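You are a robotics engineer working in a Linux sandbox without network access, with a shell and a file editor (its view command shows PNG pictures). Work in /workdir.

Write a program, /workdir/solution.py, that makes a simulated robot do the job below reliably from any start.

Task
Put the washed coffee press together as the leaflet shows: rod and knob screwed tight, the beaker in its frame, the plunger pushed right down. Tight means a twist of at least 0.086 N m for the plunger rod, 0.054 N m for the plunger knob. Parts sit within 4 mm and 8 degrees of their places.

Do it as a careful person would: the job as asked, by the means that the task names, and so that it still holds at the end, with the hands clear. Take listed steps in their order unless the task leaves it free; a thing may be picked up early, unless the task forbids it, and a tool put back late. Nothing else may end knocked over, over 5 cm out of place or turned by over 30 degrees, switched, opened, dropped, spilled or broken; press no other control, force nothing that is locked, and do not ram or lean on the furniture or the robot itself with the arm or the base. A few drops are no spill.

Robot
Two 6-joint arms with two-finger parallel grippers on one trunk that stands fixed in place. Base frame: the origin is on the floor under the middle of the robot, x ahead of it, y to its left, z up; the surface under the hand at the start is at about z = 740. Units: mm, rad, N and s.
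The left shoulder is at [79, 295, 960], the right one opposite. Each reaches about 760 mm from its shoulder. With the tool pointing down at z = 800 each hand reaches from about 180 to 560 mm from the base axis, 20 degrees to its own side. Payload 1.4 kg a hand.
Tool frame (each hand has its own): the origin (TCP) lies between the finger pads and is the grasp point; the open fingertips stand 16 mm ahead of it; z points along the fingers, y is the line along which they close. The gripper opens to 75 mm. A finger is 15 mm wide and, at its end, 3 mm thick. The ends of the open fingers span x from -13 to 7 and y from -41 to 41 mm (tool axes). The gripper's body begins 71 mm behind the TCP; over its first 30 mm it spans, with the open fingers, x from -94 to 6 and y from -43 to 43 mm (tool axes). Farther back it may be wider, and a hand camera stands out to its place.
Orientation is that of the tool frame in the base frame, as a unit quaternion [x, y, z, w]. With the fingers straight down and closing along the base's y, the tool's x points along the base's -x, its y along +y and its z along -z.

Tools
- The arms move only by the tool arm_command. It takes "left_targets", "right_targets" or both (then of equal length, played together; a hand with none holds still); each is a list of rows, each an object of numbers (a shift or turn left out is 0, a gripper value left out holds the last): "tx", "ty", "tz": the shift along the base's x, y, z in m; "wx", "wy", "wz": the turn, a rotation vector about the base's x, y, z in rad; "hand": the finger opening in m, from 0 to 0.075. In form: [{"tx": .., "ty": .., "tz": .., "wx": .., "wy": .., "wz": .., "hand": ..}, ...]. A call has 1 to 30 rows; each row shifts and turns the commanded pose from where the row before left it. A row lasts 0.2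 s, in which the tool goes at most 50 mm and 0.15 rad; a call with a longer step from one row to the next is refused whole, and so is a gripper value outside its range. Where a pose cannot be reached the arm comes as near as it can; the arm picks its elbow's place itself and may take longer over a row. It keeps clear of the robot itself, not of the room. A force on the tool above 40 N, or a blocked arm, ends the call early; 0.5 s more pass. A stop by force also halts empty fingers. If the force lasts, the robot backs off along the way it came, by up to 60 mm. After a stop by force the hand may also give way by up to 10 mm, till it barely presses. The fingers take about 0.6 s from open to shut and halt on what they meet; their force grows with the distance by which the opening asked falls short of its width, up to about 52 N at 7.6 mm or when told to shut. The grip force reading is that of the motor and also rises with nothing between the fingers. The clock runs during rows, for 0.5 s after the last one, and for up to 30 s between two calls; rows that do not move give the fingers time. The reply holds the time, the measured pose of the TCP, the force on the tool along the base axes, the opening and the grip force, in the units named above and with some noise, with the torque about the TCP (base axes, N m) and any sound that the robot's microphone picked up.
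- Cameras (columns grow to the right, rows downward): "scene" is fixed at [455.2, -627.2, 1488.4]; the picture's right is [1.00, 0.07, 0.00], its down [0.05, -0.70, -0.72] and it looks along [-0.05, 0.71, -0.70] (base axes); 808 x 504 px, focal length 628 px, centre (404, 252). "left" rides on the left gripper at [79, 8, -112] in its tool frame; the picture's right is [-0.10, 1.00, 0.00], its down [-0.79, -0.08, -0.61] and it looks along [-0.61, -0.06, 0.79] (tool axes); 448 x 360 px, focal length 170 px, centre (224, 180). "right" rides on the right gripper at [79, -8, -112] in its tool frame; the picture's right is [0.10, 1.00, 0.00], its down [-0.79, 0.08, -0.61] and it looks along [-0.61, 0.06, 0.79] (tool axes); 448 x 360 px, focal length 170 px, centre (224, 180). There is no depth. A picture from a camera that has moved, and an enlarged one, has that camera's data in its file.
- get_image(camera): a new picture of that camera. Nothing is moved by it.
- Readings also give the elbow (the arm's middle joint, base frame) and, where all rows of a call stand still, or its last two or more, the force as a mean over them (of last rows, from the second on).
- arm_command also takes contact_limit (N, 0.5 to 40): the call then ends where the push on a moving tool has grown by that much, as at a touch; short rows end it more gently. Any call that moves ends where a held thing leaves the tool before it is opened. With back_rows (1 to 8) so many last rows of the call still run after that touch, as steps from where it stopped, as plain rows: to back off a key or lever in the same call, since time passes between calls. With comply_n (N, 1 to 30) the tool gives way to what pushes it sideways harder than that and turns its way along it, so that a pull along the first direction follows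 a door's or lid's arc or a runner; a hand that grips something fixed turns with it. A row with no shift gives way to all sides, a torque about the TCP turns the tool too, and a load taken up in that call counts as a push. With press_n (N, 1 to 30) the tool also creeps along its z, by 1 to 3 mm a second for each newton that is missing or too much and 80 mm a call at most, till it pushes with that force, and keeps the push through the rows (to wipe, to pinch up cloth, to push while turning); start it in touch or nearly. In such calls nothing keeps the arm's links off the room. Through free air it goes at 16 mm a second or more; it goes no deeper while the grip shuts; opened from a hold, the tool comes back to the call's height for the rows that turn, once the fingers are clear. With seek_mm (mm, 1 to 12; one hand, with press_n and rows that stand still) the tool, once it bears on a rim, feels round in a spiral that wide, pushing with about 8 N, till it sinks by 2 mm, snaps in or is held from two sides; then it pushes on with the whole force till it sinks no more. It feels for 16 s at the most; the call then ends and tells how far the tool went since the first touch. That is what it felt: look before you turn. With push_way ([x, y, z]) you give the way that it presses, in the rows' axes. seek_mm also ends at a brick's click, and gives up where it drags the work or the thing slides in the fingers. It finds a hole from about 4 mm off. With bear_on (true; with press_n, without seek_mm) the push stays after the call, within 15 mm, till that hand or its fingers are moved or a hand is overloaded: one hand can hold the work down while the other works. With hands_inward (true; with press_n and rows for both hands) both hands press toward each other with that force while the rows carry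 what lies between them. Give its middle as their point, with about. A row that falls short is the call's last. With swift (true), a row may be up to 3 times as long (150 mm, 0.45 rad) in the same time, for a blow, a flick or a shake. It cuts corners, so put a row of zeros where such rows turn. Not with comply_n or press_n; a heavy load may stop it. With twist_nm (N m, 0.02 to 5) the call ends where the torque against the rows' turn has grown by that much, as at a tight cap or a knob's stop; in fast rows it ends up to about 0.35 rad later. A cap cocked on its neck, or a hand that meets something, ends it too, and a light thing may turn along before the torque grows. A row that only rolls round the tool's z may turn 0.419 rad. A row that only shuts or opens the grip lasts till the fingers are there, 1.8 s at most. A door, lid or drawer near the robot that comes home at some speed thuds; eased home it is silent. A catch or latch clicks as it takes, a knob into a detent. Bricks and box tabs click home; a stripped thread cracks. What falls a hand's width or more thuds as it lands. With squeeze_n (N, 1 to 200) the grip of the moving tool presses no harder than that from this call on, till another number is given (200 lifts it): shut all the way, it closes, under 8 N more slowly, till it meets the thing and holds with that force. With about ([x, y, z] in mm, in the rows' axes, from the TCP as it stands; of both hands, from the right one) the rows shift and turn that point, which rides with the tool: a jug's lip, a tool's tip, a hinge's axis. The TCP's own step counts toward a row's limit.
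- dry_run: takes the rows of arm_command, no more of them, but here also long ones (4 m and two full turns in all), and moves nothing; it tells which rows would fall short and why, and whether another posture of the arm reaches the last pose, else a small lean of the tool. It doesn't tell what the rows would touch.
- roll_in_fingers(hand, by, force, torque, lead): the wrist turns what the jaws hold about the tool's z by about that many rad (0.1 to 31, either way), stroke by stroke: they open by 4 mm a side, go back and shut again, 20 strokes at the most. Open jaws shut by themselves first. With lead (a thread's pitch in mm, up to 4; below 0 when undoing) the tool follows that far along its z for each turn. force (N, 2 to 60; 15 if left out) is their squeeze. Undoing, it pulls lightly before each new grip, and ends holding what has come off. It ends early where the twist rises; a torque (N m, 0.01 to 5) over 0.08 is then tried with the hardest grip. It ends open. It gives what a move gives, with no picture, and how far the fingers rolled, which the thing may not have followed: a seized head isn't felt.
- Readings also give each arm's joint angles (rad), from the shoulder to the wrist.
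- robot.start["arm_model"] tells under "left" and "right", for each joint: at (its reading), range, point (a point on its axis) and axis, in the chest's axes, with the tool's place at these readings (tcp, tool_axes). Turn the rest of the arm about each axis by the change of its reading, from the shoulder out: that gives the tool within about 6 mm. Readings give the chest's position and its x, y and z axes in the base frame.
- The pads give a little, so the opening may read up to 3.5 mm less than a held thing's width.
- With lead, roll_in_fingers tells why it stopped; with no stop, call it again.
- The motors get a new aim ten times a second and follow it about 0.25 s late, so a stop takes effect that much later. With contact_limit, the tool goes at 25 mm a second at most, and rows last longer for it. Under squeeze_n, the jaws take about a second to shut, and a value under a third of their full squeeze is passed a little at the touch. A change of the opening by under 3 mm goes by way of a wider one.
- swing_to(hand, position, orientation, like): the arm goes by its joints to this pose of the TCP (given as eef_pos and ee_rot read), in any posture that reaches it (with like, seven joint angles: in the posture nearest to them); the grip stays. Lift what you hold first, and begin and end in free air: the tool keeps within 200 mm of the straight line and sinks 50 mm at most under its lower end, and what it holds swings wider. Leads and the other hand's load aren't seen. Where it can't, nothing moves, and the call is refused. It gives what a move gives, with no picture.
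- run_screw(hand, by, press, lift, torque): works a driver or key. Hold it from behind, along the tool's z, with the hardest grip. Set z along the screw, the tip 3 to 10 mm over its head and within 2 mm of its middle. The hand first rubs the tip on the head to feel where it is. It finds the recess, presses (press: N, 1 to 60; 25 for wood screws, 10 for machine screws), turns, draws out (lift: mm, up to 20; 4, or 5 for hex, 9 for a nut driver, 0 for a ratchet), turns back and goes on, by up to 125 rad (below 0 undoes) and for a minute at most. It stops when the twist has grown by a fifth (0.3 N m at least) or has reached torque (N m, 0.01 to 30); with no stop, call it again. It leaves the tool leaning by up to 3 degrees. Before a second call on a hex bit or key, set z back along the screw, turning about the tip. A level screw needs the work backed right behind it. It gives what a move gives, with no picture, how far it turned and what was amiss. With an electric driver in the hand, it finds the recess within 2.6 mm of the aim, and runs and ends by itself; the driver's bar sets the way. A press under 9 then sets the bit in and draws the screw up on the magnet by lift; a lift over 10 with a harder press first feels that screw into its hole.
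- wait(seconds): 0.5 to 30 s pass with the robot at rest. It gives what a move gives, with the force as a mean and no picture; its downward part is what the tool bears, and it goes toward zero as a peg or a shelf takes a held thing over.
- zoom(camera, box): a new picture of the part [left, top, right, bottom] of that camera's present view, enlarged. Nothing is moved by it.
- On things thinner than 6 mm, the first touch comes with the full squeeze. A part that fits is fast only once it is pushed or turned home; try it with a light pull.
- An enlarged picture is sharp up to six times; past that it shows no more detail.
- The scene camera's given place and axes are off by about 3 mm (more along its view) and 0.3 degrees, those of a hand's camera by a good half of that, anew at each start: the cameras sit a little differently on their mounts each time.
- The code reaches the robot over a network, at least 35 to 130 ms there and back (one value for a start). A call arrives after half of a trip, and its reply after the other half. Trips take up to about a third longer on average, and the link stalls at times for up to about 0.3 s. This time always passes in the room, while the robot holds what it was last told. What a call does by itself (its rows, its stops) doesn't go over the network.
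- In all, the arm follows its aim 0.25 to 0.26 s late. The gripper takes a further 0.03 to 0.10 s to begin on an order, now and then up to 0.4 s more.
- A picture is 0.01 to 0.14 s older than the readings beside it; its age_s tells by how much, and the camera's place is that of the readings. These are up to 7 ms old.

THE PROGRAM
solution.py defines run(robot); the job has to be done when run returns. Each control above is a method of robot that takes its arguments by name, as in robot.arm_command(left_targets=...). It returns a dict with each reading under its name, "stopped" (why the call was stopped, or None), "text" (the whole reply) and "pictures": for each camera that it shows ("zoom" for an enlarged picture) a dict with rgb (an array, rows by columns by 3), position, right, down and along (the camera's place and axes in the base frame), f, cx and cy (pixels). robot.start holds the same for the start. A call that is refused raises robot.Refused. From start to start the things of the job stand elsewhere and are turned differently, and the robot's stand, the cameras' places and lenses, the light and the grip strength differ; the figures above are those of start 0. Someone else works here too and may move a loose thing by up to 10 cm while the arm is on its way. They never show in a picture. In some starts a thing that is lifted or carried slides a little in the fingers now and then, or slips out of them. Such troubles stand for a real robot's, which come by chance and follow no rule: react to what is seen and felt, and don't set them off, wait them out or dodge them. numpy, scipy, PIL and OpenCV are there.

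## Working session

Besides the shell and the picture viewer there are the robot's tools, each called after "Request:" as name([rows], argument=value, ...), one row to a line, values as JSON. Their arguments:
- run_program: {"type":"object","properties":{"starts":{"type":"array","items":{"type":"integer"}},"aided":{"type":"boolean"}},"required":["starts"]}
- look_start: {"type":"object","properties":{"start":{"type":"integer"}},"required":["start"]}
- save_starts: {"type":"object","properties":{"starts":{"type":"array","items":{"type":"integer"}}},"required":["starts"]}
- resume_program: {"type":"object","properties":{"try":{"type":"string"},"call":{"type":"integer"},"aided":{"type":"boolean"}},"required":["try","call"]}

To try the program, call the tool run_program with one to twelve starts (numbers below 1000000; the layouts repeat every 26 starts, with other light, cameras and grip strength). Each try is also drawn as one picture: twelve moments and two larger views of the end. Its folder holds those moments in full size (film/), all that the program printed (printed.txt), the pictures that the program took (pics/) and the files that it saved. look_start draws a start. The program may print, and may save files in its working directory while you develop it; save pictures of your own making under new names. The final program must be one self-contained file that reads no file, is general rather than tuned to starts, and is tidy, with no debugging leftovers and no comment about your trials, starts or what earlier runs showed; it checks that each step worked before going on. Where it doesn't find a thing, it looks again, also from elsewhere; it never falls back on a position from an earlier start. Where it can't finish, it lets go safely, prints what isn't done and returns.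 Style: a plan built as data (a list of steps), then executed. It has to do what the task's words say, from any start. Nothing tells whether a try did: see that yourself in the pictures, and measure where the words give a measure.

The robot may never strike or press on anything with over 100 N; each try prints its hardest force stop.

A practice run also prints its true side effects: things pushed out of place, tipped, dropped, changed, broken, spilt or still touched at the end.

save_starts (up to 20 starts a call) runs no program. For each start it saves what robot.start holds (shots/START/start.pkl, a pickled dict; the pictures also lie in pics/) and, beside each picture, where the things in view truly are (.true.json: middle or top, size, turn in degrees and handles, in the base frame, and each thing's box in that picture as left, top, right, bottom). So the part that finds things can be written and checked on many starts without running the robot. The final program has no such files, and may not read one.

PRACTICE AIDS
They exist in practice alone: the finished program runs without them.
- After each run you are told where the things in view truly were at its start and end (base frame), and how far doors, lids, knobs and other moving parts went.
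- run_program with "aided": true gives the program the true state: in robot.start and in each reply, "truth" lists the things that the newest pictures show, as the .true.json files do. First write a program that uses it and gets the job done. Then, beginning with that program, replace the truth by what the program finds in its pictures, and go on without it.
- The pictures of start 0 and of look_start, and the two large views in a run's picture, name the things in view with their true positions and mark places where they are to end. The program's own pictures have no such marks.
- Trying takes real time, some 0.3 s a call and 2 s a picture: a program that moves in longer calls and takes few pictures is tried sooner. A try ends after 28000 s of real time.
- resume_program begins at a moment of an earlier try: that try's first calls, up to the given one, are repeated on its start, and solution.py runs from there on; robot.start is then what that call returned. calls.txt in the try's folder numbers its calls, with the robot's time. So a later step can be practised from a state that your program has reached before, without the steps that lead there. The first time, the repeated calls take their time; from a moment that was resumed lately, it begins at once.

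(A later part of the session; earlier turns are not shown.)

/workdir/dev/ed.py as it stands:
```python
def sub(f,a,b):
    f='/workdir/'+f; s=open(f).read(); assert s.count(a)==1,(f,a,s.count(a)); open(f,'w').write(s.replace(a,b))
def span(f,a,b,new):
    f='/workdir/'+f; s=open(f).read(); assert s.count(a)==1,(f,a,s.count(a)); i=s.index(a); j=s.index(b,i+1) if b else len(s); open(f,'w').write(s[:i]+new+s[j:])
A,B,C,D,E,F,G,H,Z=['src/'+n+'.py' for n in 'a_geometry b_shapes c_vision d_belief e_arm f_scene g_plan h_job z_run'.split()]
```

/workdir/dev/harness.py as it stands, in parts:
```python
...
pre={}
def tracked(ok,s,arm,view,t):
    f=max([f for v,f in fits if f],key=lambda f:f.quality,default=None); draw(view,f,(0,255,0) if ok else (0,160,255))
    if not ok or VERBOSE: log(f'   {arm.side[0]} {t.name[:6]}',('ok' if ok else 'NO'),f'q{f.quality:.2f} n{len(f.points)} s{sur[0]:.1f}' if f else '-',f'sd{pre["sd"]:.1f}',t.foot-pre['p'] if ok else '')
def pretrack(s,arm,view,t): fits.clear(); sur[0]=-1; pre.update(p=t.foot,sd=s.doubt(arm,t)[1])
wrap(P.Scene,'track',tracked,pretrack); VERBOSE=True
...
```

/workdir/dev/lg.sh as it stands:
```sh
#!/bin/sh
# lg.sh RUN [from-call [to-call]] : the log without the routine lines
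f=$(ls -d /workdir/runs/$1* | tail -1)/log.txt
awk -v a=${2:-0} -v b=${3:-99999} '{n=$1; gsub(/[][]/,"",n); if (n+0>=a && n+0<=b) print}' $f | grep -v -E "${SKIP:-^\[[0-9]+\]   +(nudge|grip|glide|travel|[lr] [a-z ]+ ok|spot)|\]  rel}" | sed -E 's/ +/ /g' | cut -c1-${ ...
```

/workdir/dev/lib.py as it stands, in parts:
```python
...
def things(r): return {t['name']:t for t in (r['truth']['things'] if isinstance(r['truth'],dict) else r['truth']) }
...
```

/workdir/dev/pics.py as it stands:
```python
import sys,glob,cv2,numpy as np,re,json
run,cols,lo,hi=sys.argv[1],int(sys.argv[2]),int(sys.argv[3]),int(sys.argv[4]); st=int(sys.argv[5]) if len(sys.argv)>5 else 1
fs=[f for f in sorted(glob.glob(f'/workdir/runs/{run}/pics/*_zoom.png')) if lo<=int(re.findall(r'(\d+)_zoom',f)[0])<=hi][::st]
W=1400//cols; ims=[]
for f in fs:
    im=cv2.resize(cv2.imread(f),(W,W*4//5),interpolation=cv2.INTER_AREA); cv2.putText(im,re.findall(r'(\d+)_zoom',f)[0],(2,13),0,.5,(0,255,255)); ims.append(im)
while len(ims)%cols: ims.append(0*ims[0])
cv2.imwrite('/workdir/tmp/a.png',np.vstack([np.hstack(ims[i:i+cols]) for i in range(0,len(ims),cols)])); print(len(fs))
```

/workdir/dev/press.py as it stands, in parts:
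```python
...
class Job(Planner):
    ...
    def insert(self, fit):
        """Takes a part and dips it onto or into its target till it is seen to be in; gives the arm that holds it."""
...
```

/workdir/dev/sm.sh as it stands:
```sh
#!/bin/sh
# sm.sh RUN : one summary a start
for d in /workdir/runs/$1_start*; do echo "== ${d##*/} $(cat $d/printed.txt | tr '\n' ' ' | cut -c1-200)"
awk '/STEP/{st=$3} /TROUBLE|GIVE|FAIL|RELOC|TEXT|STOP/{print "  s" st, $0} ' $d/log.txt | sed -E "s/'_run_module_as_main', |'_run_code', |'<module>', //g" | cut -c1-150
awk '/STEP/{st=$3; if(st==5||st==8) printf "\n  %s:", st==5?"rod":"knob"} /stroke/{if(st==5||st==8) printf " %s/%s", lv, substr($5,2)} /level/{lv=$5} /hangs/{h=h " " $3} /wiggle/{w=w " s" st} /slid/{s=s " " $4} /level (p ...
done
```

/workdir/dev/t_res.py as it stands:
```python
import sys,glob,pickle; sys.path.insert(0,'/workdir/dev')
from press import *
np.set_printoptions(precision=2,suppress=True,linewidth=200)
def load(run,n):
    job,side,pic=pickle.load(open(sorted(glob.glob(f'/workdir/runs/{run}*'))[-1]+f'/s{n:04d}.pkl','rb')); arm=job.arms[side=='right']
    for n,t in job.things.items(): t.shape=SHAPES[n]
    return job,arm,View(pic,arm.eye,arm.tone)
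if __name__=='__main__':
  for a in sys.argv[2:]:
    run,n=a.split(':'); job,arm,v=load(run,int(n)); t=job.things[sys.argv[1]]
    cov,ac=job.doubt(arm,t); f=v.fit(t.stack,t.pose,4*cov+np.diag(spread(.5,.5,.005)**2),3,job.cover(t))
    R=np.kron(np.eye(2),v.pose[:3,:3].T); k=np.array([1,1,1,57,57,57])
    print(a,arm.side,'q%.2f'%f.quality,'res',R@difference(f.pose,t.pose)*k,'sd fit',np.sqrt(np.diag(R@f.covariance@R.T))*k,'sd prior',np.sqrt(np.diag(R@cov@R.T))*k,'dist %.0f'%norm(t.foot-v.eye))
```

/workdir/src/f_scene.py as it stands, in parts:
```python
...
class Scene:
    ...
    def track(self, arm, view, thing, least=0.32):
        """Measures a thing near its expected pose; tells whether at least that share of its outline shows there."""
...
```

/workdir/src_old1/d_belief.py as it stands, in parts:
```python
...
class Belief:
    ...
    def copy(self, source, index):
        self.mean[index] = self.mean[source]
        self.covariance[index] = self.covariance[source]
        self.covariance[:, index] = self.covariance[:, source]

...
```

View /workdir/tmp/a.png

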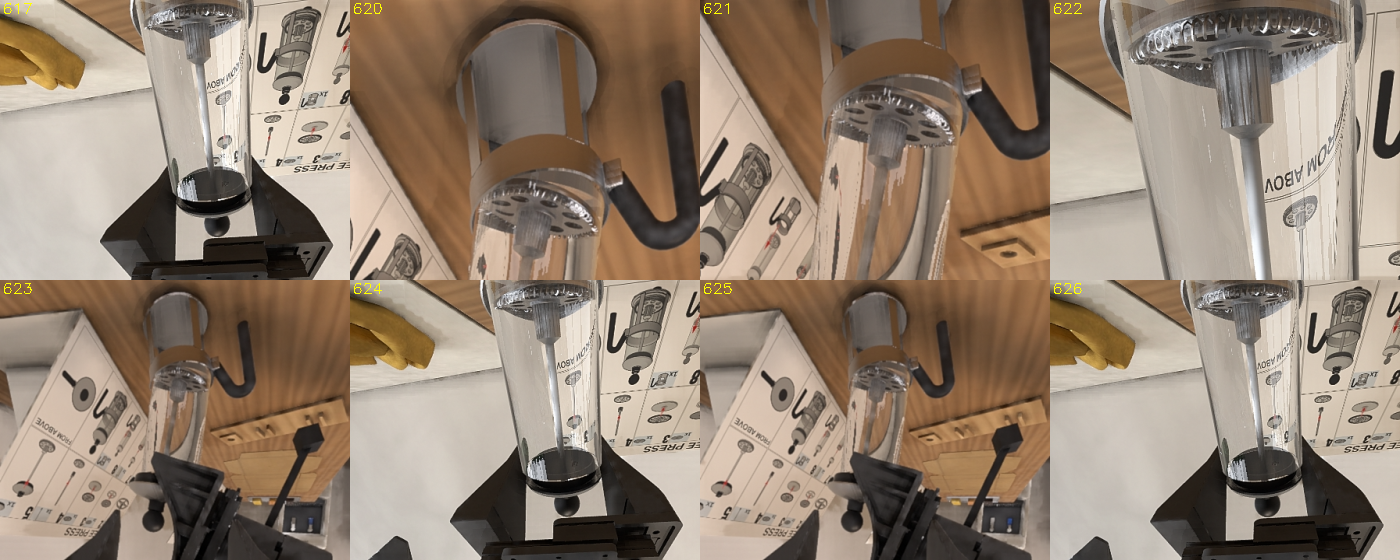

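Request:
run_program(starts=[86,79,83,90])

```text
start 86: the program ran to its end; ended at 333 s after 165 calls; force stops 0; side effects: press rod is still touched; picture: runs/039_start86/film.png
truly, at the start (base frame, mm): cross plate middle [437.0, 20.0, 749.0], turned -20.0 degrees; mesh disc middle [445.0, 174.0, 759.0], turned -72.0 degrees; spring plate middle [536.0, 202.0, 760.0], turned -72.0 degrees; press lid middle [593.0, 29.0, 759.0], turned 166.0 degrees; glass beaker middle [479.0, -200.0, 799.0], turned -26.0 degrees; press frame middle [600.0, -95.0, 793.0], turned 172.0 degrees; plunger rod middle [612.0, 227.0, 822.0], turned -162.0 degrees; plunger knob middle [494.0, -57.0, 752.0], turned 128.0 degrees; tea towel middle [486.0, -407.0, 757.0]; drying board middle [521.0, 198.0, 749.0], turned -72.0 degrees; pizza box lid flap middle [535.0, 377.0, 741.0], turned to 0.0 degrees (shut 90.0, open 0.0); pizza box right lid wing middle [426.0, 487.0, 741.0], turned to 0.0 degrees (shut 90.0, open 0.0)
truly, at the end (base frame, mm): cross plate middle [380.0, 2.0, 772.0], turned 68.0 degrees; mesh disc middle [380.0, 2.0, 766.0], turned -34.0 degrees; spring plate middle [379.0, 2.0, 768.0], turned -41.0 degrees; press lid middle [593.0, 29.0, 759.0], turned 166.0 degrees; glass beaker middle [479.0, -200.0, 799.0], turned -26.0 degrees; press frame middle [600.0, -95.0, 793.0], turned 172.0 degrees; plunger rod middle [380.0, 2.0, 850.0], turned 158.0 degrees; plunger knob middle [494.0, -57.0, 752.0], turned 128.0 degrees; drying board middle [521.0, 198.0, 749.0], turned -72.0 degrees; tea towel middle [486.0, -407.0, 757.0]; pizza box lid flap middle [535.0, 377.0, 741.0], turned to 0.0 degrees (shut 90.0, open 0.0)
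truly, parts that move: pizza box lid flap turns from 90 (shut) to 0 (open) degrees: 0 at the start, 0 to 0 on the way, 0 at the end; pizza box right lid wing turns from 90 (shut) to 0 (open) degrees: 0 at the start, 0 to 0 on the way, 0 at the end; pizza box lid turns from 90 (shut) to 0 (open) degrees: 0 at the start, 0 to 0 on the way, 0 at the end; pizza box right back ear turns from 90 (shut) to 0 (open) degrees: 0 at the start, 0 to 0 on the way, 0 at the end; pizza box left lid wing turns from 90 (shut) to 0 (open) degrees: 0 at the start, 0 to 0 on the way, 0 at the end; pizza box back wall turns from 90 (shut) to 0 (open) degrees: -0 at the start, -0 to -0 on the way, -0 at the end; pizza box left back ear turns from 90 (shut) to 0 (open) degrees: 0 at the start, 0 to 0 on the way, 0 at the end
[165] TypeError('pretrack() takes 4 positional arguments but 5 were given')

start 79: the program ran to its end; ended at 347 s after 180 calls; force stops 0; side effects: press rod is still touched; picture: runs/039_start79/film.png
truly, at the start (base frame, mm): cross plate middle [303.0, 5.0, 749.0], turned 61.0 degrees; mesh disc middle [422.0, 92.0, 759.0], turned -83.0 degrees; spring plate middle [516.0, 103.0, 760.0], turned -83.0 degrees; press lid middle [408.0, -59.0, 759.0], turned -107.0 degrees; glass beaker middle [474.0, -204.0, 799.0], turned 8.0 degrees; press frame middle [516.0, -47.0, 793.0], turned 87.0 degrees; plunger rod middle [596.0, 112.0, 822.0], turned -173.0 degrees; plunger knob middle [331.0, -159.0, 752.0], turned -51.0 degrees; drying board middle [501.0, 101.0, 749.0], turned -83.0 degrees; pizza box lid flap middle [485.0, 377.0, 741.0], turned to 0.0 degrees (shut 90.0, open 0.0); tea towel middle [436.0, -407.0, 757.0]
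truly, at the end (base frame, mm): cross plate middle [344.0, 9.0, 771.0], turned -175.0 degrees; mesh disc middle [343.0, 9.0, 765.0], turned -25.0 degrees; spring plate middle [343.0, 9.0, 768.0], turned -66.0 degrees; press lid middle [408.0, -59.0, 759.0], turned -107.0 degrees; glass beaker middle [474.0, -204.0, 799.0], turned 8.0 degrees; press frame middle [516.0, -47.0, 793.0], turned 87.0 degrees; plunger rod middle [344.0, 9.0, 849.0], turned 159.0 degrees; plunger knob middle [331.0, -159.0, 752.0], turned -51.0 degrees; drying board middle [501.0, 101.0, 749.0], turned -83.0 degrees; tea towel middle [436.0, -407.0, 757.0]; pizza box lid flap middle [485.0, 377.0, 741.0], turned to 0.0 degrees (shut 90.0, open 0.0); leaflet middle [787.0, 1.0, 873.0], turned -79.0 degrees
truly, parts that move: pizza box lid flap turns from 90 (shut) to 0 (open) degrees: 0 at the start, 0 to 0 on the way, 0 at the end; pizza box right lid wing turns from 90 (shut) to 0 (open) degrees: 0 at the start, 0 to 0 on the way, 0 at the end; pizza box lid turns from 90 (shut) to 0 (open) degrees: 0 at the start, 0 to 0 on the way, 0 at the end; pizza box right back ear turns from 90 (shut) to 0 (open) degrees: 0 at the start, 0 to 0 on the way, 0 at the end; pizza box left lid wing turns from 90 (shut) to 0 (open) degrees: 0 at the start, 0 to 0 on the way, 0 at the end
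[180] TypeError('pretrack() takes 4 positional arguments but 5 were given')

start 83: the program ran to its end; ended at 451 s after 210 calls; force stops 0; side effects: press rod is still touched; picture: runs/039_start83/film.png
truly, at the start (base frame, mm): cross plate middle [378.0, -125.0, 749.0], turned -112.0 degrees; mesh disc middle [351.0, 108.0, 759.0], turned -97.0 degrees; spring plate middle [445.0, 96.0, 760.0], turned -97.0 degrees; press lid middle [550.0, -265.0, 759.0], turned -90.0 degrees; glass beaker middle [425.0, -286.0, 799.0], turned -107.0 degrees; press frame middle [501.0, -120.0, 793.0], turned -109.0 degrees; plunger rod middle [525.0, 85.0, 822.0], turned 173.0 degrees; plunger knob middle [282.0, -234.0, 752.0], turned -18.0 degrees; drying board middle [431.0, 97.0, 749.0], turned -97.0 degrees; pizza box lid flap middle [435.0, 277.0, 741.0], turned to 0.0 degrees (shut 90.0, open 0.0); pizza box right lid wing middle [326.0, 387.0, 741.0], turned to 0.0 degrees (shut 90.0, open 0.0); tea towel middle [386.0, -507.0, 757.0]; pizza box lid middle [435.0, 391.0, 741.0], turned to 0.0 degrees (shut 90.0, open 0.0)
truly, at the end (base frame, mm): cross plate middle [293.0, -27.0, 773.0], turned 11.0 degrees; mesh disc middle [293.0, -27.0, 767.0], turned -58.0 degrees; spring plate middle [292.0, -27.0, 769.0], turned -63.0 degrees; press lid middle [550.0, -265.0, 759.0], turned -90.0 degrees; glass beaker middle [425.0, -286.0, 799.0], turned -107.0 degrees; press frame middle [501.0, -120.0, 793.0], turned -109.0 degrees; plunger rod middle [294.0, -26.0, 851.0], turned 124.0 degrees; plunger knob middle [282.0, -234.0, 752.0], turned -18.0 degrees; drying board middle [431.0, 97.0, 749.0], turned -97.0 degrees; tea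 towel middle [386.0, -507.0, 757.0]; pizza box lid flap middle [435.0, 277.0, 741.0], turned to 0.0 degrees (shut 90.0, open 0.0); pizza box right lid wing middle [326.0, 387.0, 741.0], turned to 0.0 degrees (shut 90.0, open 0.0)
truly, parts that move: pizza box lid flap turns from 90 (shut) to 0 (open) degrees: 0 at the start, 0 to 0 on the way, 0 at the end; pizza box right lid wing turns from 90 (shut) to 0 (open) degrees: 0 at the start, 0 to 0 on the way, 0 at the end; pizza box lid turns from 90 (shut) to 0 (open) degrees: 0 at the start, 0 to 0 on the way, 0 at the end; pizza box left lid wing turns from 90 (shut) to 0 (open) degrees: 0 at the start, 0 to 0 on the way, 0 at the end; pizza box right back ear turns from 90 (shut) to 0 (open) degrees: 0 at the start, 0 to 0 on the way, 0 at the end; pizza box back wall turns from 90 (shut) to 0 (open) degrees: -0 at the start, -0 to -0 on the way, -0 at the end; pizza box right side turns from 90 (shut) to 0 (open) degrees: 0 at the start, 0 to 0 on the way, 0 at the end; pizza box left back ear turns from 90 (shut) to 0 (open) degrees: 0 at the start, 0 to 0 on the way, 0 at the end
[210] TypeError('pretrack() takes 4 positional arguments but 5 were given')

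start 90: the program ran to its end; ended at 401 s after 227 calls; force stops 0; side effects: press rod is still touched; picture: runs/039_start90/film.png
truly, at the start (base frame, mm): cross plate middle [445.0, -4.0, 749.0], turned -100.0 degrees; mesh disc middle [401.0, 264.0, 759.0], turned -95.0 degrees; spring plate middle [495.0, 256.0, 760.0], turned -95.0 degrees; press lid middle [372.0, 103.0, 759.0], turned 150.0 degrees; glass beaker middle [612.0, -93.0, 799.0], turned 127.0 degrees; press frame middle [521.0, 107.0, 793.0], turned -169.0 degrees; plunger rod middle [575.0, 249.0, 822.0], turned 175.0 degrees; plunger knob middle [331.0, -139.0, 752.0], turned -130.0 degrees; drying board middle [480.0, 257.0, 749.0], turned -95.0 degrees; pizza box lid flap middle [485.0, 428.0, 741.0], turned to 0.0 degrees (shut 90.0, open 0.0); pizza box right lid wing middle [376.0, 538.0, 741.0], turned to 0.0 degrees (shut 90.0, open 0.0); tea towel middle [437.0, -357.0, 757.0]; pizza box lid middle [485.0, 541.0, 741.0], turned to 0.0 degrees (shut 90.0, open 0.0)
truly, at the end (base frame, mm): cross plate middle [356.0, -17.0, 773.0], turned 19.0 degrees; mesh disc middle [356.0, -16.0, 767.0], turned -49.0 degrees; spring plate middle [356.0, -17.0, 769.0], turned -59.0 degrees; press lid middle [372.0, 103.0, 759.0], turned 150.0 degrees; glass beaker middle [612.0, -93.0, 799.0], turned 127.0 degrees; press frame middle [521.0, 107.0, 793.0], turned -169.0 degrees; plunger rod middle [356.0, -16.0, 851.0], turned 134.0 degrees; plunger knob middle [331.0, -139.0, 752.0], turned -130.0 degrees; tea towel middle [437.0, -357.0, 757.0]; drying board middle [480.0, 257.0, 749.0], turned -95.0 degrees
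truly, parts that move: pizza box lid flap turns from 90 (shut) to 0 (open) degrees: 0 at the start, 0 to 0 on the way, 0 at the end; pizza box right lid wing turns from 90 (shut) to 0 (open) degrees: 0 at the start, 0 to 0 on the way, 0 at the end; pizza box lid turns from 90 (shut) to 0 (open) degrees: 0 at the start, 0 to 0 on the way, 0 at the end; pizza box left lid wing turns from 90 (shut) to 0 (open) degrees: 0 at the start, 0 to 0 on the way, 0 at the end; pizza box right back ear turns from 90 (shut) to 0 (open) degrees: 0 at the start, 0 to 0 on the way, 0 at the end; pizza box back wall turns from 90 (shut) to 0 (open) degrees: -0 at the start, -0 to -0 on the way, -0 at the end; pizza box left back ear turns from 90 (shut) to 0 (open) degrees: 0 at the start, 0 to 0 on the way, 0 at the end
[227] TypeError('pretrack() takes 4 positional arguments but 5 were given')
```

```bash
cd /workdir/dev; python3 - <<'E'
from ed import *
sub('dev/harness.py','def tracked(ok,s,arm,view,t):','def tracked(ok,s,arm,view,t,*a):')
sub('dev/harness.py','def pretrack(s,arm,view,t):','def pretrack(s,arm,view,t,*a):')
E
python3 - <<'E'
import sys; sys.path.insert(0,'/workdir/dev')
import os; os.chdir('/workdir/tmp')
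import harness,hooks
from t_res import load
job,arm,v=load('035_start82',152); v.over=v.rgb.copy()
print(job.track(arm,v,job.things['cross plate'],0.26))
E
rm -rf /workdir/runs/039_*; cd /workdir; python3 dev/pics.py 038_start86 4 568 617 1
```

```text
True
11
```

View /workdir/tmp/a.png

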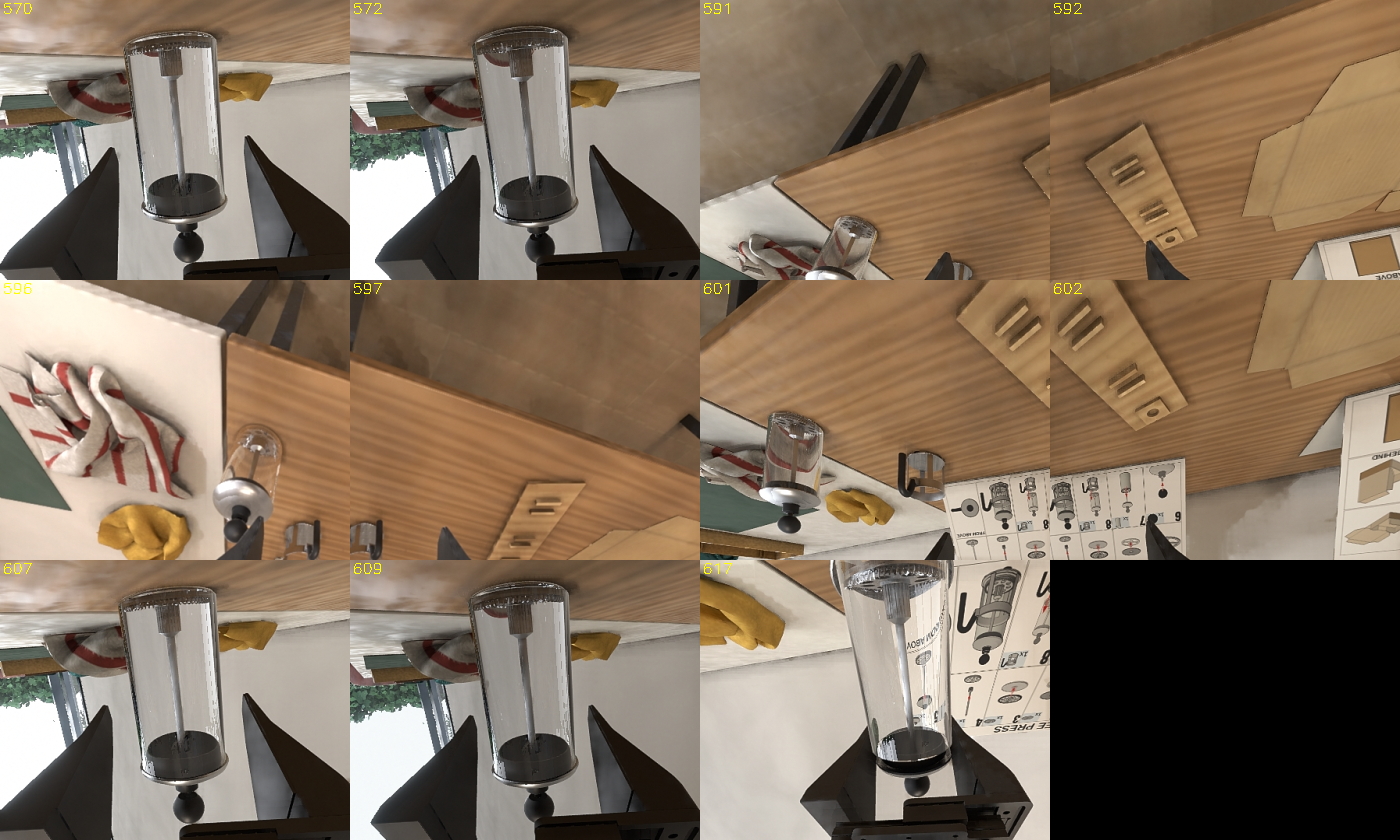

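Request:
run_program(starts=[86,79,83,90])

```text
start 86: the program ran to its end; ended at 1007 s after 540 calls; force stops 0; side effects: none; picture: runs/040_start86/film.png
truly, at the start (base frame, mm): cross plate middle [437.0, 20.0, 749.0], turned -20.0 degrees; mesh disc middle [445.0, 174.0, 759.0], turned -72.0 degrees; spring plate middle [536.0, 202.0, 760.0], turned -72.0 degrees; press lid middle [593.0, 29.0, 759.0], turned 166.0 degrees; glass beaker middle [479.0, -200.0, 799.0], turned -26.0 degrees; press frame middle [600.0, -95.0, 793.0], turned 172.0 degrees; plunger rod middle [612.0, 227.0, 822.0], turned -162.0 degrees; plunger knob middle [494.0, -57.0, 752.0], turned 128.0 degrees; tea towel middle [486.0, -407.0, 757.0]; drying board middle [521.0, 198.0, 749.0], turned -72.0 degrees; pizza box lid flap middle [535.0, 377.0, 741.0], turned to 0.0 degrees (shut 90.0, open 0.0); pizza box right lid wing middle [426.0, 487.0, 741.0], turned to 0.0 degrees (shut 90.0, open 0.0)
truly, at the end (base frame, mm): cross plate middle [612.0, -91.0, 758.0], turned -147.0 degrees; mesh disc middle [613.0, -91.0, 752.0], turned 114.0 degrees; spring plate middle [613.0, -91.0, 754.0], turned 104.0 degrees; press lid middle [612.0, -92.0, 871.0], turned -1.0 degrees; glass beaker middle [613.0, -91.0, 805.0], turned 17.0 degrees; press frame middle [591.0, -93.0, 793.0], turned -177.0 degrees; plunger rod middle [612.0, -91.0, 830.0], turned 5.0 degrees; plunger knob middle [612.0, -91.0, 909.0], turned -12.0 degrees; tea towel middle [486.0, -407.0, 757.0]; pizza box right lid wing middle [426.0, 487.0, 741.0], turned to 0.0 degrees (shut 90.0, open 0.0); drying board middle [521.0, 197.0, 749.0], turned -72.0 degrees; pizza box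 lid flap middle [535.0, 377.0, 741.0], turned to 0.0 degrees (shut 90.0, open 0.0); pizza box lid middle [535.0, 491.0, 741.0], turned to 0.0 degrees (shut 90.0, open 0.0); pizza box right back ear middle [418.0, 610.0, 741.0], turned to 0.0 degrees (shut 90.0, open 0.0)
truly, parts that move: pizza box lid flap turns from 90 (shut) to 0 (open) degrees: 0 at the start, 0 to 0 on the way, 0 at the end; pizza box right lid wing turns from 90 (shut) to 0 (open) degrees: 0 at the start, 0 to 0 on the way, 0 at the end; pizza box lid turns from 90 (shut) to 0 (open) degrees: 0 at the start, 0 to 0 on the way, 0 at the end; pizza box right back ear turns from 90 (shut) to 0 (open) degrees: 0 at the start, 0 to 0 on the way, 0 at the end; pizza box left lid wing turns from 90 (shut) to 0 (open) degrees: 0 at the start, 0 to 0 on the way, 0 at the end; pizza box back wall turns from 90 (shut) to 0 (open) degrees: -0 at the start, -0 to -0 on the way, -0 at the end; pizza box left back ear turns from 90 (shut) to 0 (open) degrees: 0 at the start, 0 to 0 on the way, 0 at the end

start 79: the program ran to its end; ended at 955 s after 537 calls; force stops 0; side effects: none; picture: runs/040_start79/film.png
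truly, at the start (base frame, mm): cross plate middle [303.0, 5.0, 749.0], turned 61.0 degrees; mesh disc middle [422.0, 92.0, 759.0], turned -83.0 degrees; spring plate middle [516.0, 103.0, 760.0], turned -83.0 degrees; press lid middle [408.0, -59.0, 759.0], turned -107.0 degrees; glass beaker middle [474.0, -204.0, 799.0], turned 8.0 degrees; press frame middle [516.0, -47.0, 793.0], turned 87.0 degrees; plunger rod middle [596.0, 112.0, 822.0], turned -173.0 degrees; plunger knob middle [331.0, -159.0, 752.0], turned -51.0 degrees; drying board middle [501.0, 101.0, 749.0], turned -83.0 degrees; pizza box lid flap middle [485.0, 377.0, 741.0], turned to 0.0 degrees (shut 90.0, open 0.0); tea towel middle [436.0, -407.0, 757.0]
truly, at the end (base frame, mm): cross plate middle [504.0, -76.0, 758.0], turned -145.0 degrees; mesh disc middle [505.0, -77.0, 752.0], turned 59.0 degrees; spring plate middle [504.0, -77.0, 754.0], turned 18.0 degrees; press lid middle [504.0, -77.0, 871.0], turned -108.0 degrees; glass beaker middle [504.0, -76.0, 805.0], turned 21.0 degrees; press frame middle [511.0, -55.0, 793.0], turned 73.0 degrees; plunger rod middle [504.0, -76.0, 830.0], turned -54.0 degrees; plunger knob middle [504.0, -76.0, 909.0], turned -87.0 degrees; tea towel middle [436.0, -407.0, 757.0]; pizza box right lid wing middle [376.0, 487.0, 741.0], turned to 0.0 degrees (shut 90.0, open 0.0); pizza box lid flap middle [485.0, 377.0, 741.0], turned to 0.0 degrees (shut 90.0, open 0.0); pizza box lid middle [485.0, 491.0, 741.0], turned to 0.0 degrees (shut 90.0, open 0.0); drying board middle [501.0, 101.0, 749.0], turned -83.0 degrees; pizza box right back ear middle [368.0, 610.0, 741.0], turned to 0.0 degrees (shut 90.0, open 0.0)
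truly, parts that move: pizza box lid flap turns from 90 (shut) to 0 (open) degrees: 0 at the start, 0 to 0 on the way, 0 at the end; pizza box right lid wing turns from 90 (shut) to 0 (open) degrees: 0 at the start, 0 to 0 on the way, 0 at the end; pizza box lid turns from 90 (shut) to 0 (open) degrees: 0 at the start, 0 to 0 on the way, 0 at the end; pizza box right back ear turns from 90 (shut) to 0 (open) degrees: 0 at the start, 0 to 0 on the way, 0 at the end; pizza box left lid wing turns from 90 (shut) to 0 (open) degrees: 0 at the start, 0 to 0 on the way, 0 at the end

start 83: the program ran to its end; ended at 1177 s after 633 calls; force stops 0; side effects: none; picture: runs/040_start83/film.png
truly, at the start (base frame, mm): cross plate middle [378.0, -125.0, 749.0], turned -112.0 degrees; mesh disc middle [351.0, 108.0, 759.0], turned -97.0 degrees; spring plate middle [445.0, 96.0, 760.0], turned -97.0 degrees; press lid middle [550.0, -265.0, 759.0], turned -90.0 degrees; glass beaker middle [425.0, -286.0, 799.0], turned -107.0 degrees; press frame middle [501.0, -120.0, 793.0], turned -109.0 degrees; plunger rod middle [525.0, 85.0, 822.0], turned 173.0 degrees; plunger knob middle [282.0, -234.0, 752.0], turned -18.0 degrees; drying board middle [431.0, 97.0, 749.0], turned -97.0 degrees; pizza box lid flap middle [435.0, 277.0, 741.0], turned to 0.0 degrees (shut 90.0, open 0.0); pizza box right lid wing middle [326.0, 387.0, 741.0], turned to 0.0 degrees (shut 90.0, open 0.0); tea towel middle [386.0, -507.0, 757.0]; pizza box lid middle [435.0, 391.0, 741.0], turned to 0.0 degrees (shut 90.0, open 0.0)
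truly, at the end (base frame, mm): cross plate middle [497.0, -95.0, 758.0], turned 165.0 degrees; mesh disc middle [498.0, -94.0, 752.0], turned 94.0 degrees; spring plate middle [498.0, -94.0, 754.0], turned 93.0 degrees; press lid middle [498.0, -94.0, 871.0], turned 114.0 degrees; glass beaker middle [499.0, -94.0, 805.0], turned -105.0 degrees; press frame middle [501.0, -116.0, 793.0], turned -81.0 degrees; plunger rod middle [497.0, -95.0, 830.0], turned 69.0 degrees; plunger knob middle [497.0, -95.0, 909.0], turned 107.0 degrees; pizza box right lid wing middle [326.0, 387.0, 741.0], turned to 0.0 degrees (shut 90.0, open 0.0); pizza box lid flap middle [435.0, 277.0, 741.0], turned to 0.0 degrees (shut 90.0, open 0.0); pizza box lid middle [435.0, 391.0, 741.0], turned to 0.0 degrees (shut 90.0, open 0.0); tea towel middle [386.0, -507.0, 757.0]; pizza box right back ear middle [317.0, 510.0, 741.0], turned to 0.0 degrees (shut 90.0, open 0.0); drying board middle [431.0, 97.0, 749.0], turned -97.0 degrees; pizza box back wall middle [435.0, 509.0, 741.0], turned to -0.0 degrees (shut 90.0, open 0.0); pizza box left lid wing middle [544.0, 387.0, 741.0], turned to 0.0 degrees (shut 90.0, open 0.0)
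truly, parts that move: pizza box lid flap turns from 90 (shut) to 0 (open) degrees: 0 at the start, 0 to 0 on the way, 0 at the end; pizza box right lid wing turns from 90 (shut) to 0 (open) degrees: 0 at the start, 0 to 0 on the way, 0 at the end; pizza box lid turns from 90 (shut) to 0 (open) degrees: 0 at the start, 0 to 0 on the way, 0 at the end; pizza box left lid wing turns from 90 (shut) to 0 (open) degrees: 0 at the start, 0 to 0 on the way, 0 at the end; pizza box right back ear turns from 90 (shut) to 0 (open) degrees: 0 at the start, 0 to 0 on the way, 0 at the end; pizza box back wall turns from 90 (shut) to 0 (open) degrees: -0 at the start, -0 to -0 on the way, -0 at the end; pizza box right side turns from 90 (shut) to 0 (open) degrees: 0 at the start, 0 to 0 on the way, 0 at the end; pizza box left back ear turns from 90 (shut) to 0 (open) degrees: 0 at the start, 0 to 0 on the way, 0 at the end

start 90: the program ran to its end; ended at 1013 s after 542 calls; force stops 0; side effects: none; picture: runs/040_start90/film.png
truly, at the start (base frame, mm): cross plate middle [445.0, -4.0, 749.0], turned -100.0 degrees; mesh disc middle [401.0, 264.0, 759.0], turned -95.0 degrees; spring plate middle [495.0, 256.0, 760.0], turned -95.0 degrees; press lid middle [372.0, 103.0, 759.0], turned 150.0 degrees; glass beaker middle [612.0, -93.0, 799.0], turned 127.0 degrees; press frame middle [521.0, 107.0, 793.0], turned -169.0 degrees; plunger rod middle [575.0, 249.0, 822.0], turned 175.0 degrees; plunger knob middle [331.0, -139.0, 752.0], turned -130.0 degrees; drying board middle [480.0, 257.0, 749.0], turned -95.0 degrees; pizza box lid flap middle [485.0, 428.0, 741.0], turned to 0.0 degrees (shut 90.0, open 0.0); pizza box right lid wing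 middle [376.0, 538.0, 741.0], turned to 0.0 degrees (shut 90.0, open 0.0); tea towel middle [437.0, -357.0, 757.0]; pizza box lid middle [485.0, 541.0, 741.0], turned to 0.0 degrees (shut 90.0, open 0.0)
truly, at the end (base frame, mm): cross plate middle [537.0, 103.0, 758.0], turned 40.0 degrees; mesh disc middle [537.0, 103.0, 752.0], turned 12.0 degrees; spring plate middle [537.0, 102.0, 754.0], turned 3.0 degrees; press lid middle [537.0, 103.0, 871.0], turned 89.0 degrees; glass beaker middle [537.0, 103.0, 805.0], turned 121.0 degrees; press frame middle [515.0, 103.0, 793.0], turned 180.0 degrees; plunger rod middle [537.0, 103.0, 830.0], turned -97.0 degrees; plunger knob middle [537.0, 103.0, 909.0], turned -159.0 degrees; tea towel middle [437.0, -357.0, 757.0]; drying board middle [480.0, 257.0, 749.0], turned -95.0 degrees; pizza box lid flap middle [485.0, 428.0, 741.0], turned to 0.0 degrees (shut 90.0, open 0.0); pizza box right lid wing middle [376.0, 538.0, 741.0], turned to 0.0 degrees (shut 90.0, open 0.0); pizza box lid middle [485.0, 541.0, 741.0], turned to 0.0 degrees (shut 90.0, open 0.0)
truly, parts that move: pizza box lid flap turns from 90 (shut) to 0 (open) degrees: 0 at the start, 0 to 0 on the way, 0 at the end; pizza box right lid wing turns from 90 (shut) to 0 (open) degrees: 0 at the start, 0 to 0 on the way, 0 at the end; pizza box lid turns from 90 (shut) to 0 (open) degrees: 0 at the start, 0 to 0 on the way, 0 at the end; pizza box left lid wing turns from 90 (shut) to 0 (open) degrees: 0 at the start, 0 to 0 on the way, 0 at the end; pizza box right back ear turns from 90 (shut) to 0 (open) degrees: 0 at the start, 0 to 0 on the way, 0 at the end; pizza box back wall turns from 90 (shut) to 0 (open) degrees: -0 at the start,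 -0 to -0 on the way, -0 at the end; pizza box left back ear turns from 90 (shut) to 0 (open) degrees: 0 at the start, 0 to 0 on the way, 0 at the end
```

```bash
cd /workdir; dev/sm.sh 040; n=$(grep "STEP 10" runs/040_start86/log.txt | tr -d '[]' | cut -d' ' -f1); SKIP='nudge|spot' dev/lg.sh 040_start86 $n
```

```text
== 040_start79 
  rod: 13.3/.05 13.1/.07 12.7/.06 12.3/.08 11.8/.07 11.3/.09 10.8/.08 10.3/.06 9.8/.05 9.4/.07 8.9/.11 8.5/.23 7.7/.21
  knob: 151.3/.10 150.9/.09 150.5/.07 150.1/.08 149.8/.08 149.5/.08 149.1/.06 148.6/.08 148.2/.04 147.7/.05 147.4/.08 147.1/.33
  hangs True True | wiggle | slid slide 49.0 0.7 11.1 | levels 2.6 3.3 13.7 1.5 5.2
== 040_start83 
  rod: 13.3/.08 12.9/.09 12.4/.07 11.8/.08 11.3/.10 10.7/.10 10.2/.07 9.7/.09 9.2/.09 8.5/.06 7.9/.14 7.5/.23 6.5/.22
  knob: 151.8/.05 151.3/.03 151.0/.03 150.7/.09 150.2/.05 150.1/.05 149.7/.03 149.3/.02 148.9/.00 148.6/.02 148.3/.03 147.9/.24 147.7/.27
  hangs True True | wiggle | slid slide 49.0 1.9 5.5 | levels 2.3 3.2 8.5 1.2 5.6
== 040_start86 
  rod: 13.4/.07 13.5/.08 13.1/.08 12.7/.10 12.2/.08 11.8/.11 11.3/.09 10.8/.10 10.3/.11 9.7/.07 9.3/.14 8.8/.19 7.9/.24 7.2/.26
  knob: 152.2/.11 152.3/.12 151.8/.11 151.7/.11 151.1/.12 150.8/.09 150.5/.10 150.1/.08 149.8/.10 149.4/.10 149.0/.09 148.7/.32 148.3/.28
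  hangs True True | wiggle s9 | slid slide 48.1 1.8 6.5 | levels 2.3 3.3 12.0 0.7 6.0
== 040_start90 
  s9 [471] TROUBLE the plunger is not seen to be down on the beaker ['sink_plunger', 'confirm']
  rod: 13.0/.12 13.0/.10 12.7/.11 12.3/.09 11.8/.11 11.3/.12 10.8/.09 10.3/.08 9.8/.08 9.3/.11 8.7/.13 8.2/.21 7.3/.25
  knob: 151.4/.08 151.1/.09 150.8/.10 150.3/.12 149.9/.12 149.5/.12 149.2/.13 148.7/.09 148.4/.08 148.1/.10 147.8/.12 147.4/.34
  hangs True True | wiggle | slid slide 46.4 0.6 -0.3 5.6 | levels 2.7 3.2 12.7 3.0 3.0 3.0 1.2 5.3
[495] r beaker ok q0.46 n212 s2.4 sd1.7 [-0.1 -0.7 -0.1]
[495] r plunge ok q0.68 n90 s0.9 sd0.9 [ 0. 0.1 -0.3]
[495] level plunger True 0.7 [ 445.5 -195.3]
[495] STEP 10 stand the beaker in its frame t 929.9 03:31:05
[495] grasp beaker left tilt 1.18 [-52.1 52.5 94.2 -34.3 -0. 0. ]
[498] travel l [ 406.6 -145.3 817.3] miss [-0.1 -2.3 4.1 -0.3 -0.6 -0.5]
[499] grip l 75.0 -> 75.1
[500] l beaker ok q0.50 n254 s2.6 sd2.2 [-0. -0.1 -0. ]
[501] glide l miss [-4.3 4.5 -7.5 0.9 0.6 -0.1]
[502] l beaker ok q0.50 n248 s2.4 sd1.8 [ 0.1 -0.4 -0. ]
[503] glide l miss [ 0. 2.5 -4. 0.7 0.4 0.2]
[505] grip l 0 -> 64.9
[506] glide l miss [ 0.9 -2.4 8.6 -1.1 -0.7 -0. ]
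[508] travel l [608.9 -88.4 920.9] miss [ 4. 0.6 4. -0.2 -1.1 0.1]
[509] l beaker ok q0.58 n107 s1.8 sd2.0 [ 1.1 -0.6 0.9]
[509] l frame ok q0.68 n106 s1.5 sd2.4 [ 0. -0.2 -0. ]
[511] travel r [ 543.3 -240. 992.6] miss [-1.2 -0.9 3.3 0.1 -0.1 -0.1]
[512] r frame ok q0.62 n210 s3.1 sd2.6 [ 0.1 0.1 -0.1]
[513] r frame ok q0.63 n142 s1.9 sd0.3 [ 0.1 -0. -0. ]
[513] r beaker ok q0.48 n82 s2.7 sd1.7 [ 0.9 -0.4 0.3]
[514] l frame ok q0.68 n110 s3.5 sd0.4 [ 0. -0. -0.]
[514] l beaker ok q0.52 n71 s1.0 sd0.6 [-0.1 -0.1 0.1]
[514] rel [-5. -2.8 27.5] lean [-0.3 -3.8]
[515] glide l miss [ 0.2 0.2 3.2 -0.5 -0.5 0.3]
[516] r frame ok q0.60 n99 s1.8 sd0.2 [ 0.1 0. -0. ]
[516] r beaker ok q0.43 n89 s2.2 sd1.9 [ 0.4 1.6 -1.5]
[517] l frame ok q0.49 n82 s1.7 sd1.7 [ 0. -0. -0.]
[517] l beaker ok q0.47 n81 s2.6 sd0.6 [ 0.1 -0. -0. ]
[517] rel [ 0.5 -0. 5. ] lean [-0.5 -0. ]
[524] r frame ok q0.42 n99 s1.6 sd0.2 [ 0.1 0.1 -0. ]
[524] r beaker ok q0.46 n88 s1.3 sd1.4 [-0.2 0. -0.7]
[525] l frame ok q0.52 n81 s2.2 sd1.3 [-0. 0. -0.]
[525] l beaker ok q0.49 n80 s1.5 sd0.5 [-0. 0.1 0.1]
[525] rel [ 0.3 -1.8 5.4] lean [-0.5 0.2]
[527] r frame ok q0.43 n99 s1.6 sd0.2 [ 0.1 0.1 -0. ]
[527] r beaker ok q0.49 n88 s1.4 sd0.8 [-0.2 -0.2 -0.4]
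[528] l frame ok q0.51 n84 s1.9 sd0.8 [-0. 0. -0.]
[528] l beaker ok q0.47 n80 s1.1 sd0.5 [-0. 0.1 0. ]
[528] rel [ 0.8 -1.3 5.7] lean [-0.6 0.3]
[528] aligned 5.7
[529] descend 16.7
[530] r frame ok q0.64 n96 s1.3 sd2.0 [-1.4 -0.2 -0. ]
[530] r beaker NO q0.30 n51 s-1.0 sd2.7 
[530] refit beaker False [0. 0. 0.]
[531] l frame ok q0.48 n85 s0.7 sd1.4 [ 0.1 0. -0. ]
[531] l beaker ok q0.41 n41 s0.6 sd1.1 [-0. 0.1 0. ]
[531] rel [ -1.3 1.1 -12.3] lean [-1.3 -0.2]
[531] inserted
[532] slid to 6.5 2.4
[534] grip l 75.0 -> 75.0
[535] glide l miss [-1.9 0.1 -0.6 0.7 0.7 -0.2]
[536] l frame ok q0.44 n169 s1.1 sd3.7 [-1.9 0.2 -0. ]
[536] l beaker ok q0.42 n252 s2.0 sd2.5 [-0. 0.1 1.6]
[537] r frame ok q0.53 n104 s1.7 sd1.3 [-1.2 -2. -0. ]
[537] r beaker ok q0.50 n347 s4.3 sd0.8 [-0.8 0. -1.1]
[537] level beaker True 6.0 [606.3 -85.6]
[537] STEP 11 take the hands clear t 993.2 03:32:49
[540] END 1006.8 03:32:55
```

```bash
cd /workdir; grep -H "refit.*True" runs/0[345]*/log.txt | sed 's/runs\///;s/\/log.txt//' | cut -c1-100; echo; grep -H -E "TROUBLE" runs/03[2-5]*/log.txt runs/040*/log.txt | grep -v "035_start82" | sed 's/runs\///;s/\/log.txt//' | sed -E "s/'_run_module_as_main', |'_run_code', |'<module>', //g" | cut -c1-150 | awk '{k=$1; sub(/:.*/,"",k); if(c[k]++<3) print}'; cat dev/t_refit.py; cat runs/038_start86/pics/617_zoom.json
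```

```text
035_start82:[314]    refit lid True [-0.5  0.   8.6]
040_start86:[303]    refit lid True [ 0.4 -0.7  3.6]
040_start86:[348]    refit knob True [ 2.  -1.9 -1.6]

032_start0:[60] TROUBLE could not find the beaker ['survey', 'seek']
032_start0:[124] TROUBLE could not find the beaker ['survey', 'seek']
032_start0:[188] TROUBLE could not find the beaker ['survey', 'seek']
032_start10:[198] TROUBLE the rod has come off the thread ['start_thread']
032_start10:[241] TROUBLE lost sight of the cross plate ['start_thread', 'insert', 'align', 'watch']
032_start10:[283] TROUBLE lost sight of the cross plate ['start_thread', 'insert', 'align', 'watch']
032_start2:[167] TROUBLE the rod has come off the thread ['start_thread']
032_start2:[210] TROUBLE lost sight of the cross plate ['start_thread', 'insert', 'align', 'watch']
032_start2:[252] TROUBLE lost sight of the cross plate ['start_thread', 'insert', 'align', 'watch']
032_start3:[393] TROUBLE could not line the knob up ['start_thread', 'insert', 'align']
032_start3:[616] TROUBLE the plunger does not go onto the beaker ['sink_plunger', 'insert']
032_start3:[620] TROUBLE the right arm cannot reach its goal ['recover', 'glide']
032_start5:[403] TROUBLE lost sight of the cross plate ['start_thread', 'insert', 'align', 'watch']
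032_start5:[471] TROUBLE lost sight of the cross plate ['start_thread', 'insert', 'align', 'watch']
032_start5:[562] TROUBLE lost sight of the cross plate ['start_thread', 'insert', 'align', 'watch']
032_start6:[496] TROUBLE the plunger is not seen to be down on the beaker ['sink_plunger', 'confirm']
032_start6:[547] TROUBLE lost sight of the beaker ['stack', 'insert', 'align', 'watch']
032_start6:[589] TROUBLE lost sight of the beaker ['stack', 'insert', 'align', 'watch']
032_start8:[583] TROUBLE lost sight of the beaker ['stack', 'insert', 'align', 'watch']
032_start8:[611] TROUBLE lost sight of the beaker ['stack', 'insert', 'align', 'watch']
032_start8:[638] TROUBLE lost sight of the beaker ['stack', 'insert', 'align', 'watch']
033_start0:[264] TROUBLE the rod is not seen on its thread ['tighten']
033_start0:[303] TROUBLE the rod is not seen on its thread ['tighten']
033_start12:[499] TROUBLE lost sight of the plunger ['sink_plunger', 'insert', 'entered', 'watch']
033_start2:[327] TROUBLE something is in the way of the left arm ['start_thread', 'present', 'post', 'travel', 'follow']
033_start2:[335] TROUBLE something is in the way of the left arm ['recover', 'seek', 'travel', 'follow']
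033_start2:[339] TROUBLE something is in the way of the left arm ['start_thread', 'present', 'retire', 'follow']
033_start5:[504] TROUBLE something is in the way of the left arm ['stack', 'insert', 'present', 'pick', 'close_on', 'glide', 'follow']
033_start6:[493] TROUBLE something is in the way of the left arm ['stack', 'insert', 'present', 'pick', 'close_on', 'glide', 'follow']
033_start6:[548] TROUBLE could not line the beaker up ['stack', 'insert', 'dip', 'align']
034_start27:[226] TROUBLE the rod is not seen on its thread ['tighten']
034_start27:[317] TROUBLE the rod is not seen on its thread ['tighten']
034_start27:[408] TROUBLE the rod is not seen on its thread ['tighten']
034_start30:[567] TROUBLE could not line the beaker up ['stack', 'insert', 'dip', 'align']
034_start30:[599] TROUBLE lost sight of the frame ['stack', 'insert', 'dip', 'align', 'watch']
034_start30:[623] TROUBLE lost sight of the beaker ['stack', 'insert', 'dip', 'align', 'watch']
034_start32:[522] TROUBLE the beaker is not where it was ['stack', 'insert', 'present', 'pick', 'relocate']
034_start32:[613] TROUBLE lost sight of the frame ['stack', 'insert', 'dip', 'align', 'watch']
035_start61:[114] TROUBLE the left arm stopped in row 10 (left hand): the held thing left the tool; the commanded pose is now the measured one ['stack
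040_start90:[471] TROUBLE the plunger is not seen to be down on the beaker ['sink_plunger', 'confirm']
from t_res import *
import re,os,collections
from multiprocessing import Pool
def one(run):
    out=[]; L=open(run+'/log.txt').read().split('\n'); step=0; cnt=collections.Counter()
    for l in L:
        m=re.search(r'STEP (\d+)',l)
        if m: step=int(m[1])
        m=re.match(r'\[(\d+)\] +([lr]) (\w+).* (ok|NO) (.*)',l)
        if not m or step<2 or step in(5,8): continue
        n=int(m[1])
        if not os.path.exists(run+f'/s{n:04d}.pkl'): continue
        job,side,pic=pickle.load(open(run+f'/s{n:04d}.pkl','rb')); arm=job.arms[side=='right']; t=job.other(arm).held
        if not t or not t.name.startswith(m[3]): continue
        cnt[t.name,m[4]]+=1
        if m[4]=='ok' or cnt[t.name,'NO']>4: continue
        v=View(pic,arm.eye,arm.tone); p=t.pose; q=[]
        A=job.accept; job.accept=lambda a,e,t,f:(q.append(f.quality),A(a,e,t,f))[1]
        r=job.refit(arm,v,t); out.append(f'{os.path.basename(run)} {n} {t.name} {m[5][:22]} -> {r} {np.round(q,2)} {t.foot-p[:3,3]} {norm(lean_between(p[:3,2],t.axis))*57:.1f}')
    return out,cnt
if __name__=='__main__':
    tot=collections.Counter()
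    for o,c in Pool(2).map(one,sorted(glob.glob(sys.argv[1]))): print('\n'.join(o)); tot+=c
    print(sorted(tot.items()))
{"position": [481.9, -65.3, 892.0], "right": [0.2345, 0.9702, 0.0603], "down": [-0.3419, 0.0243, 0.9394], "along": [0.91, -0.241, 0.3375], "f": 217.6, "cx": 271.4, "cy": 230.9, "age_s": 0.039}
```

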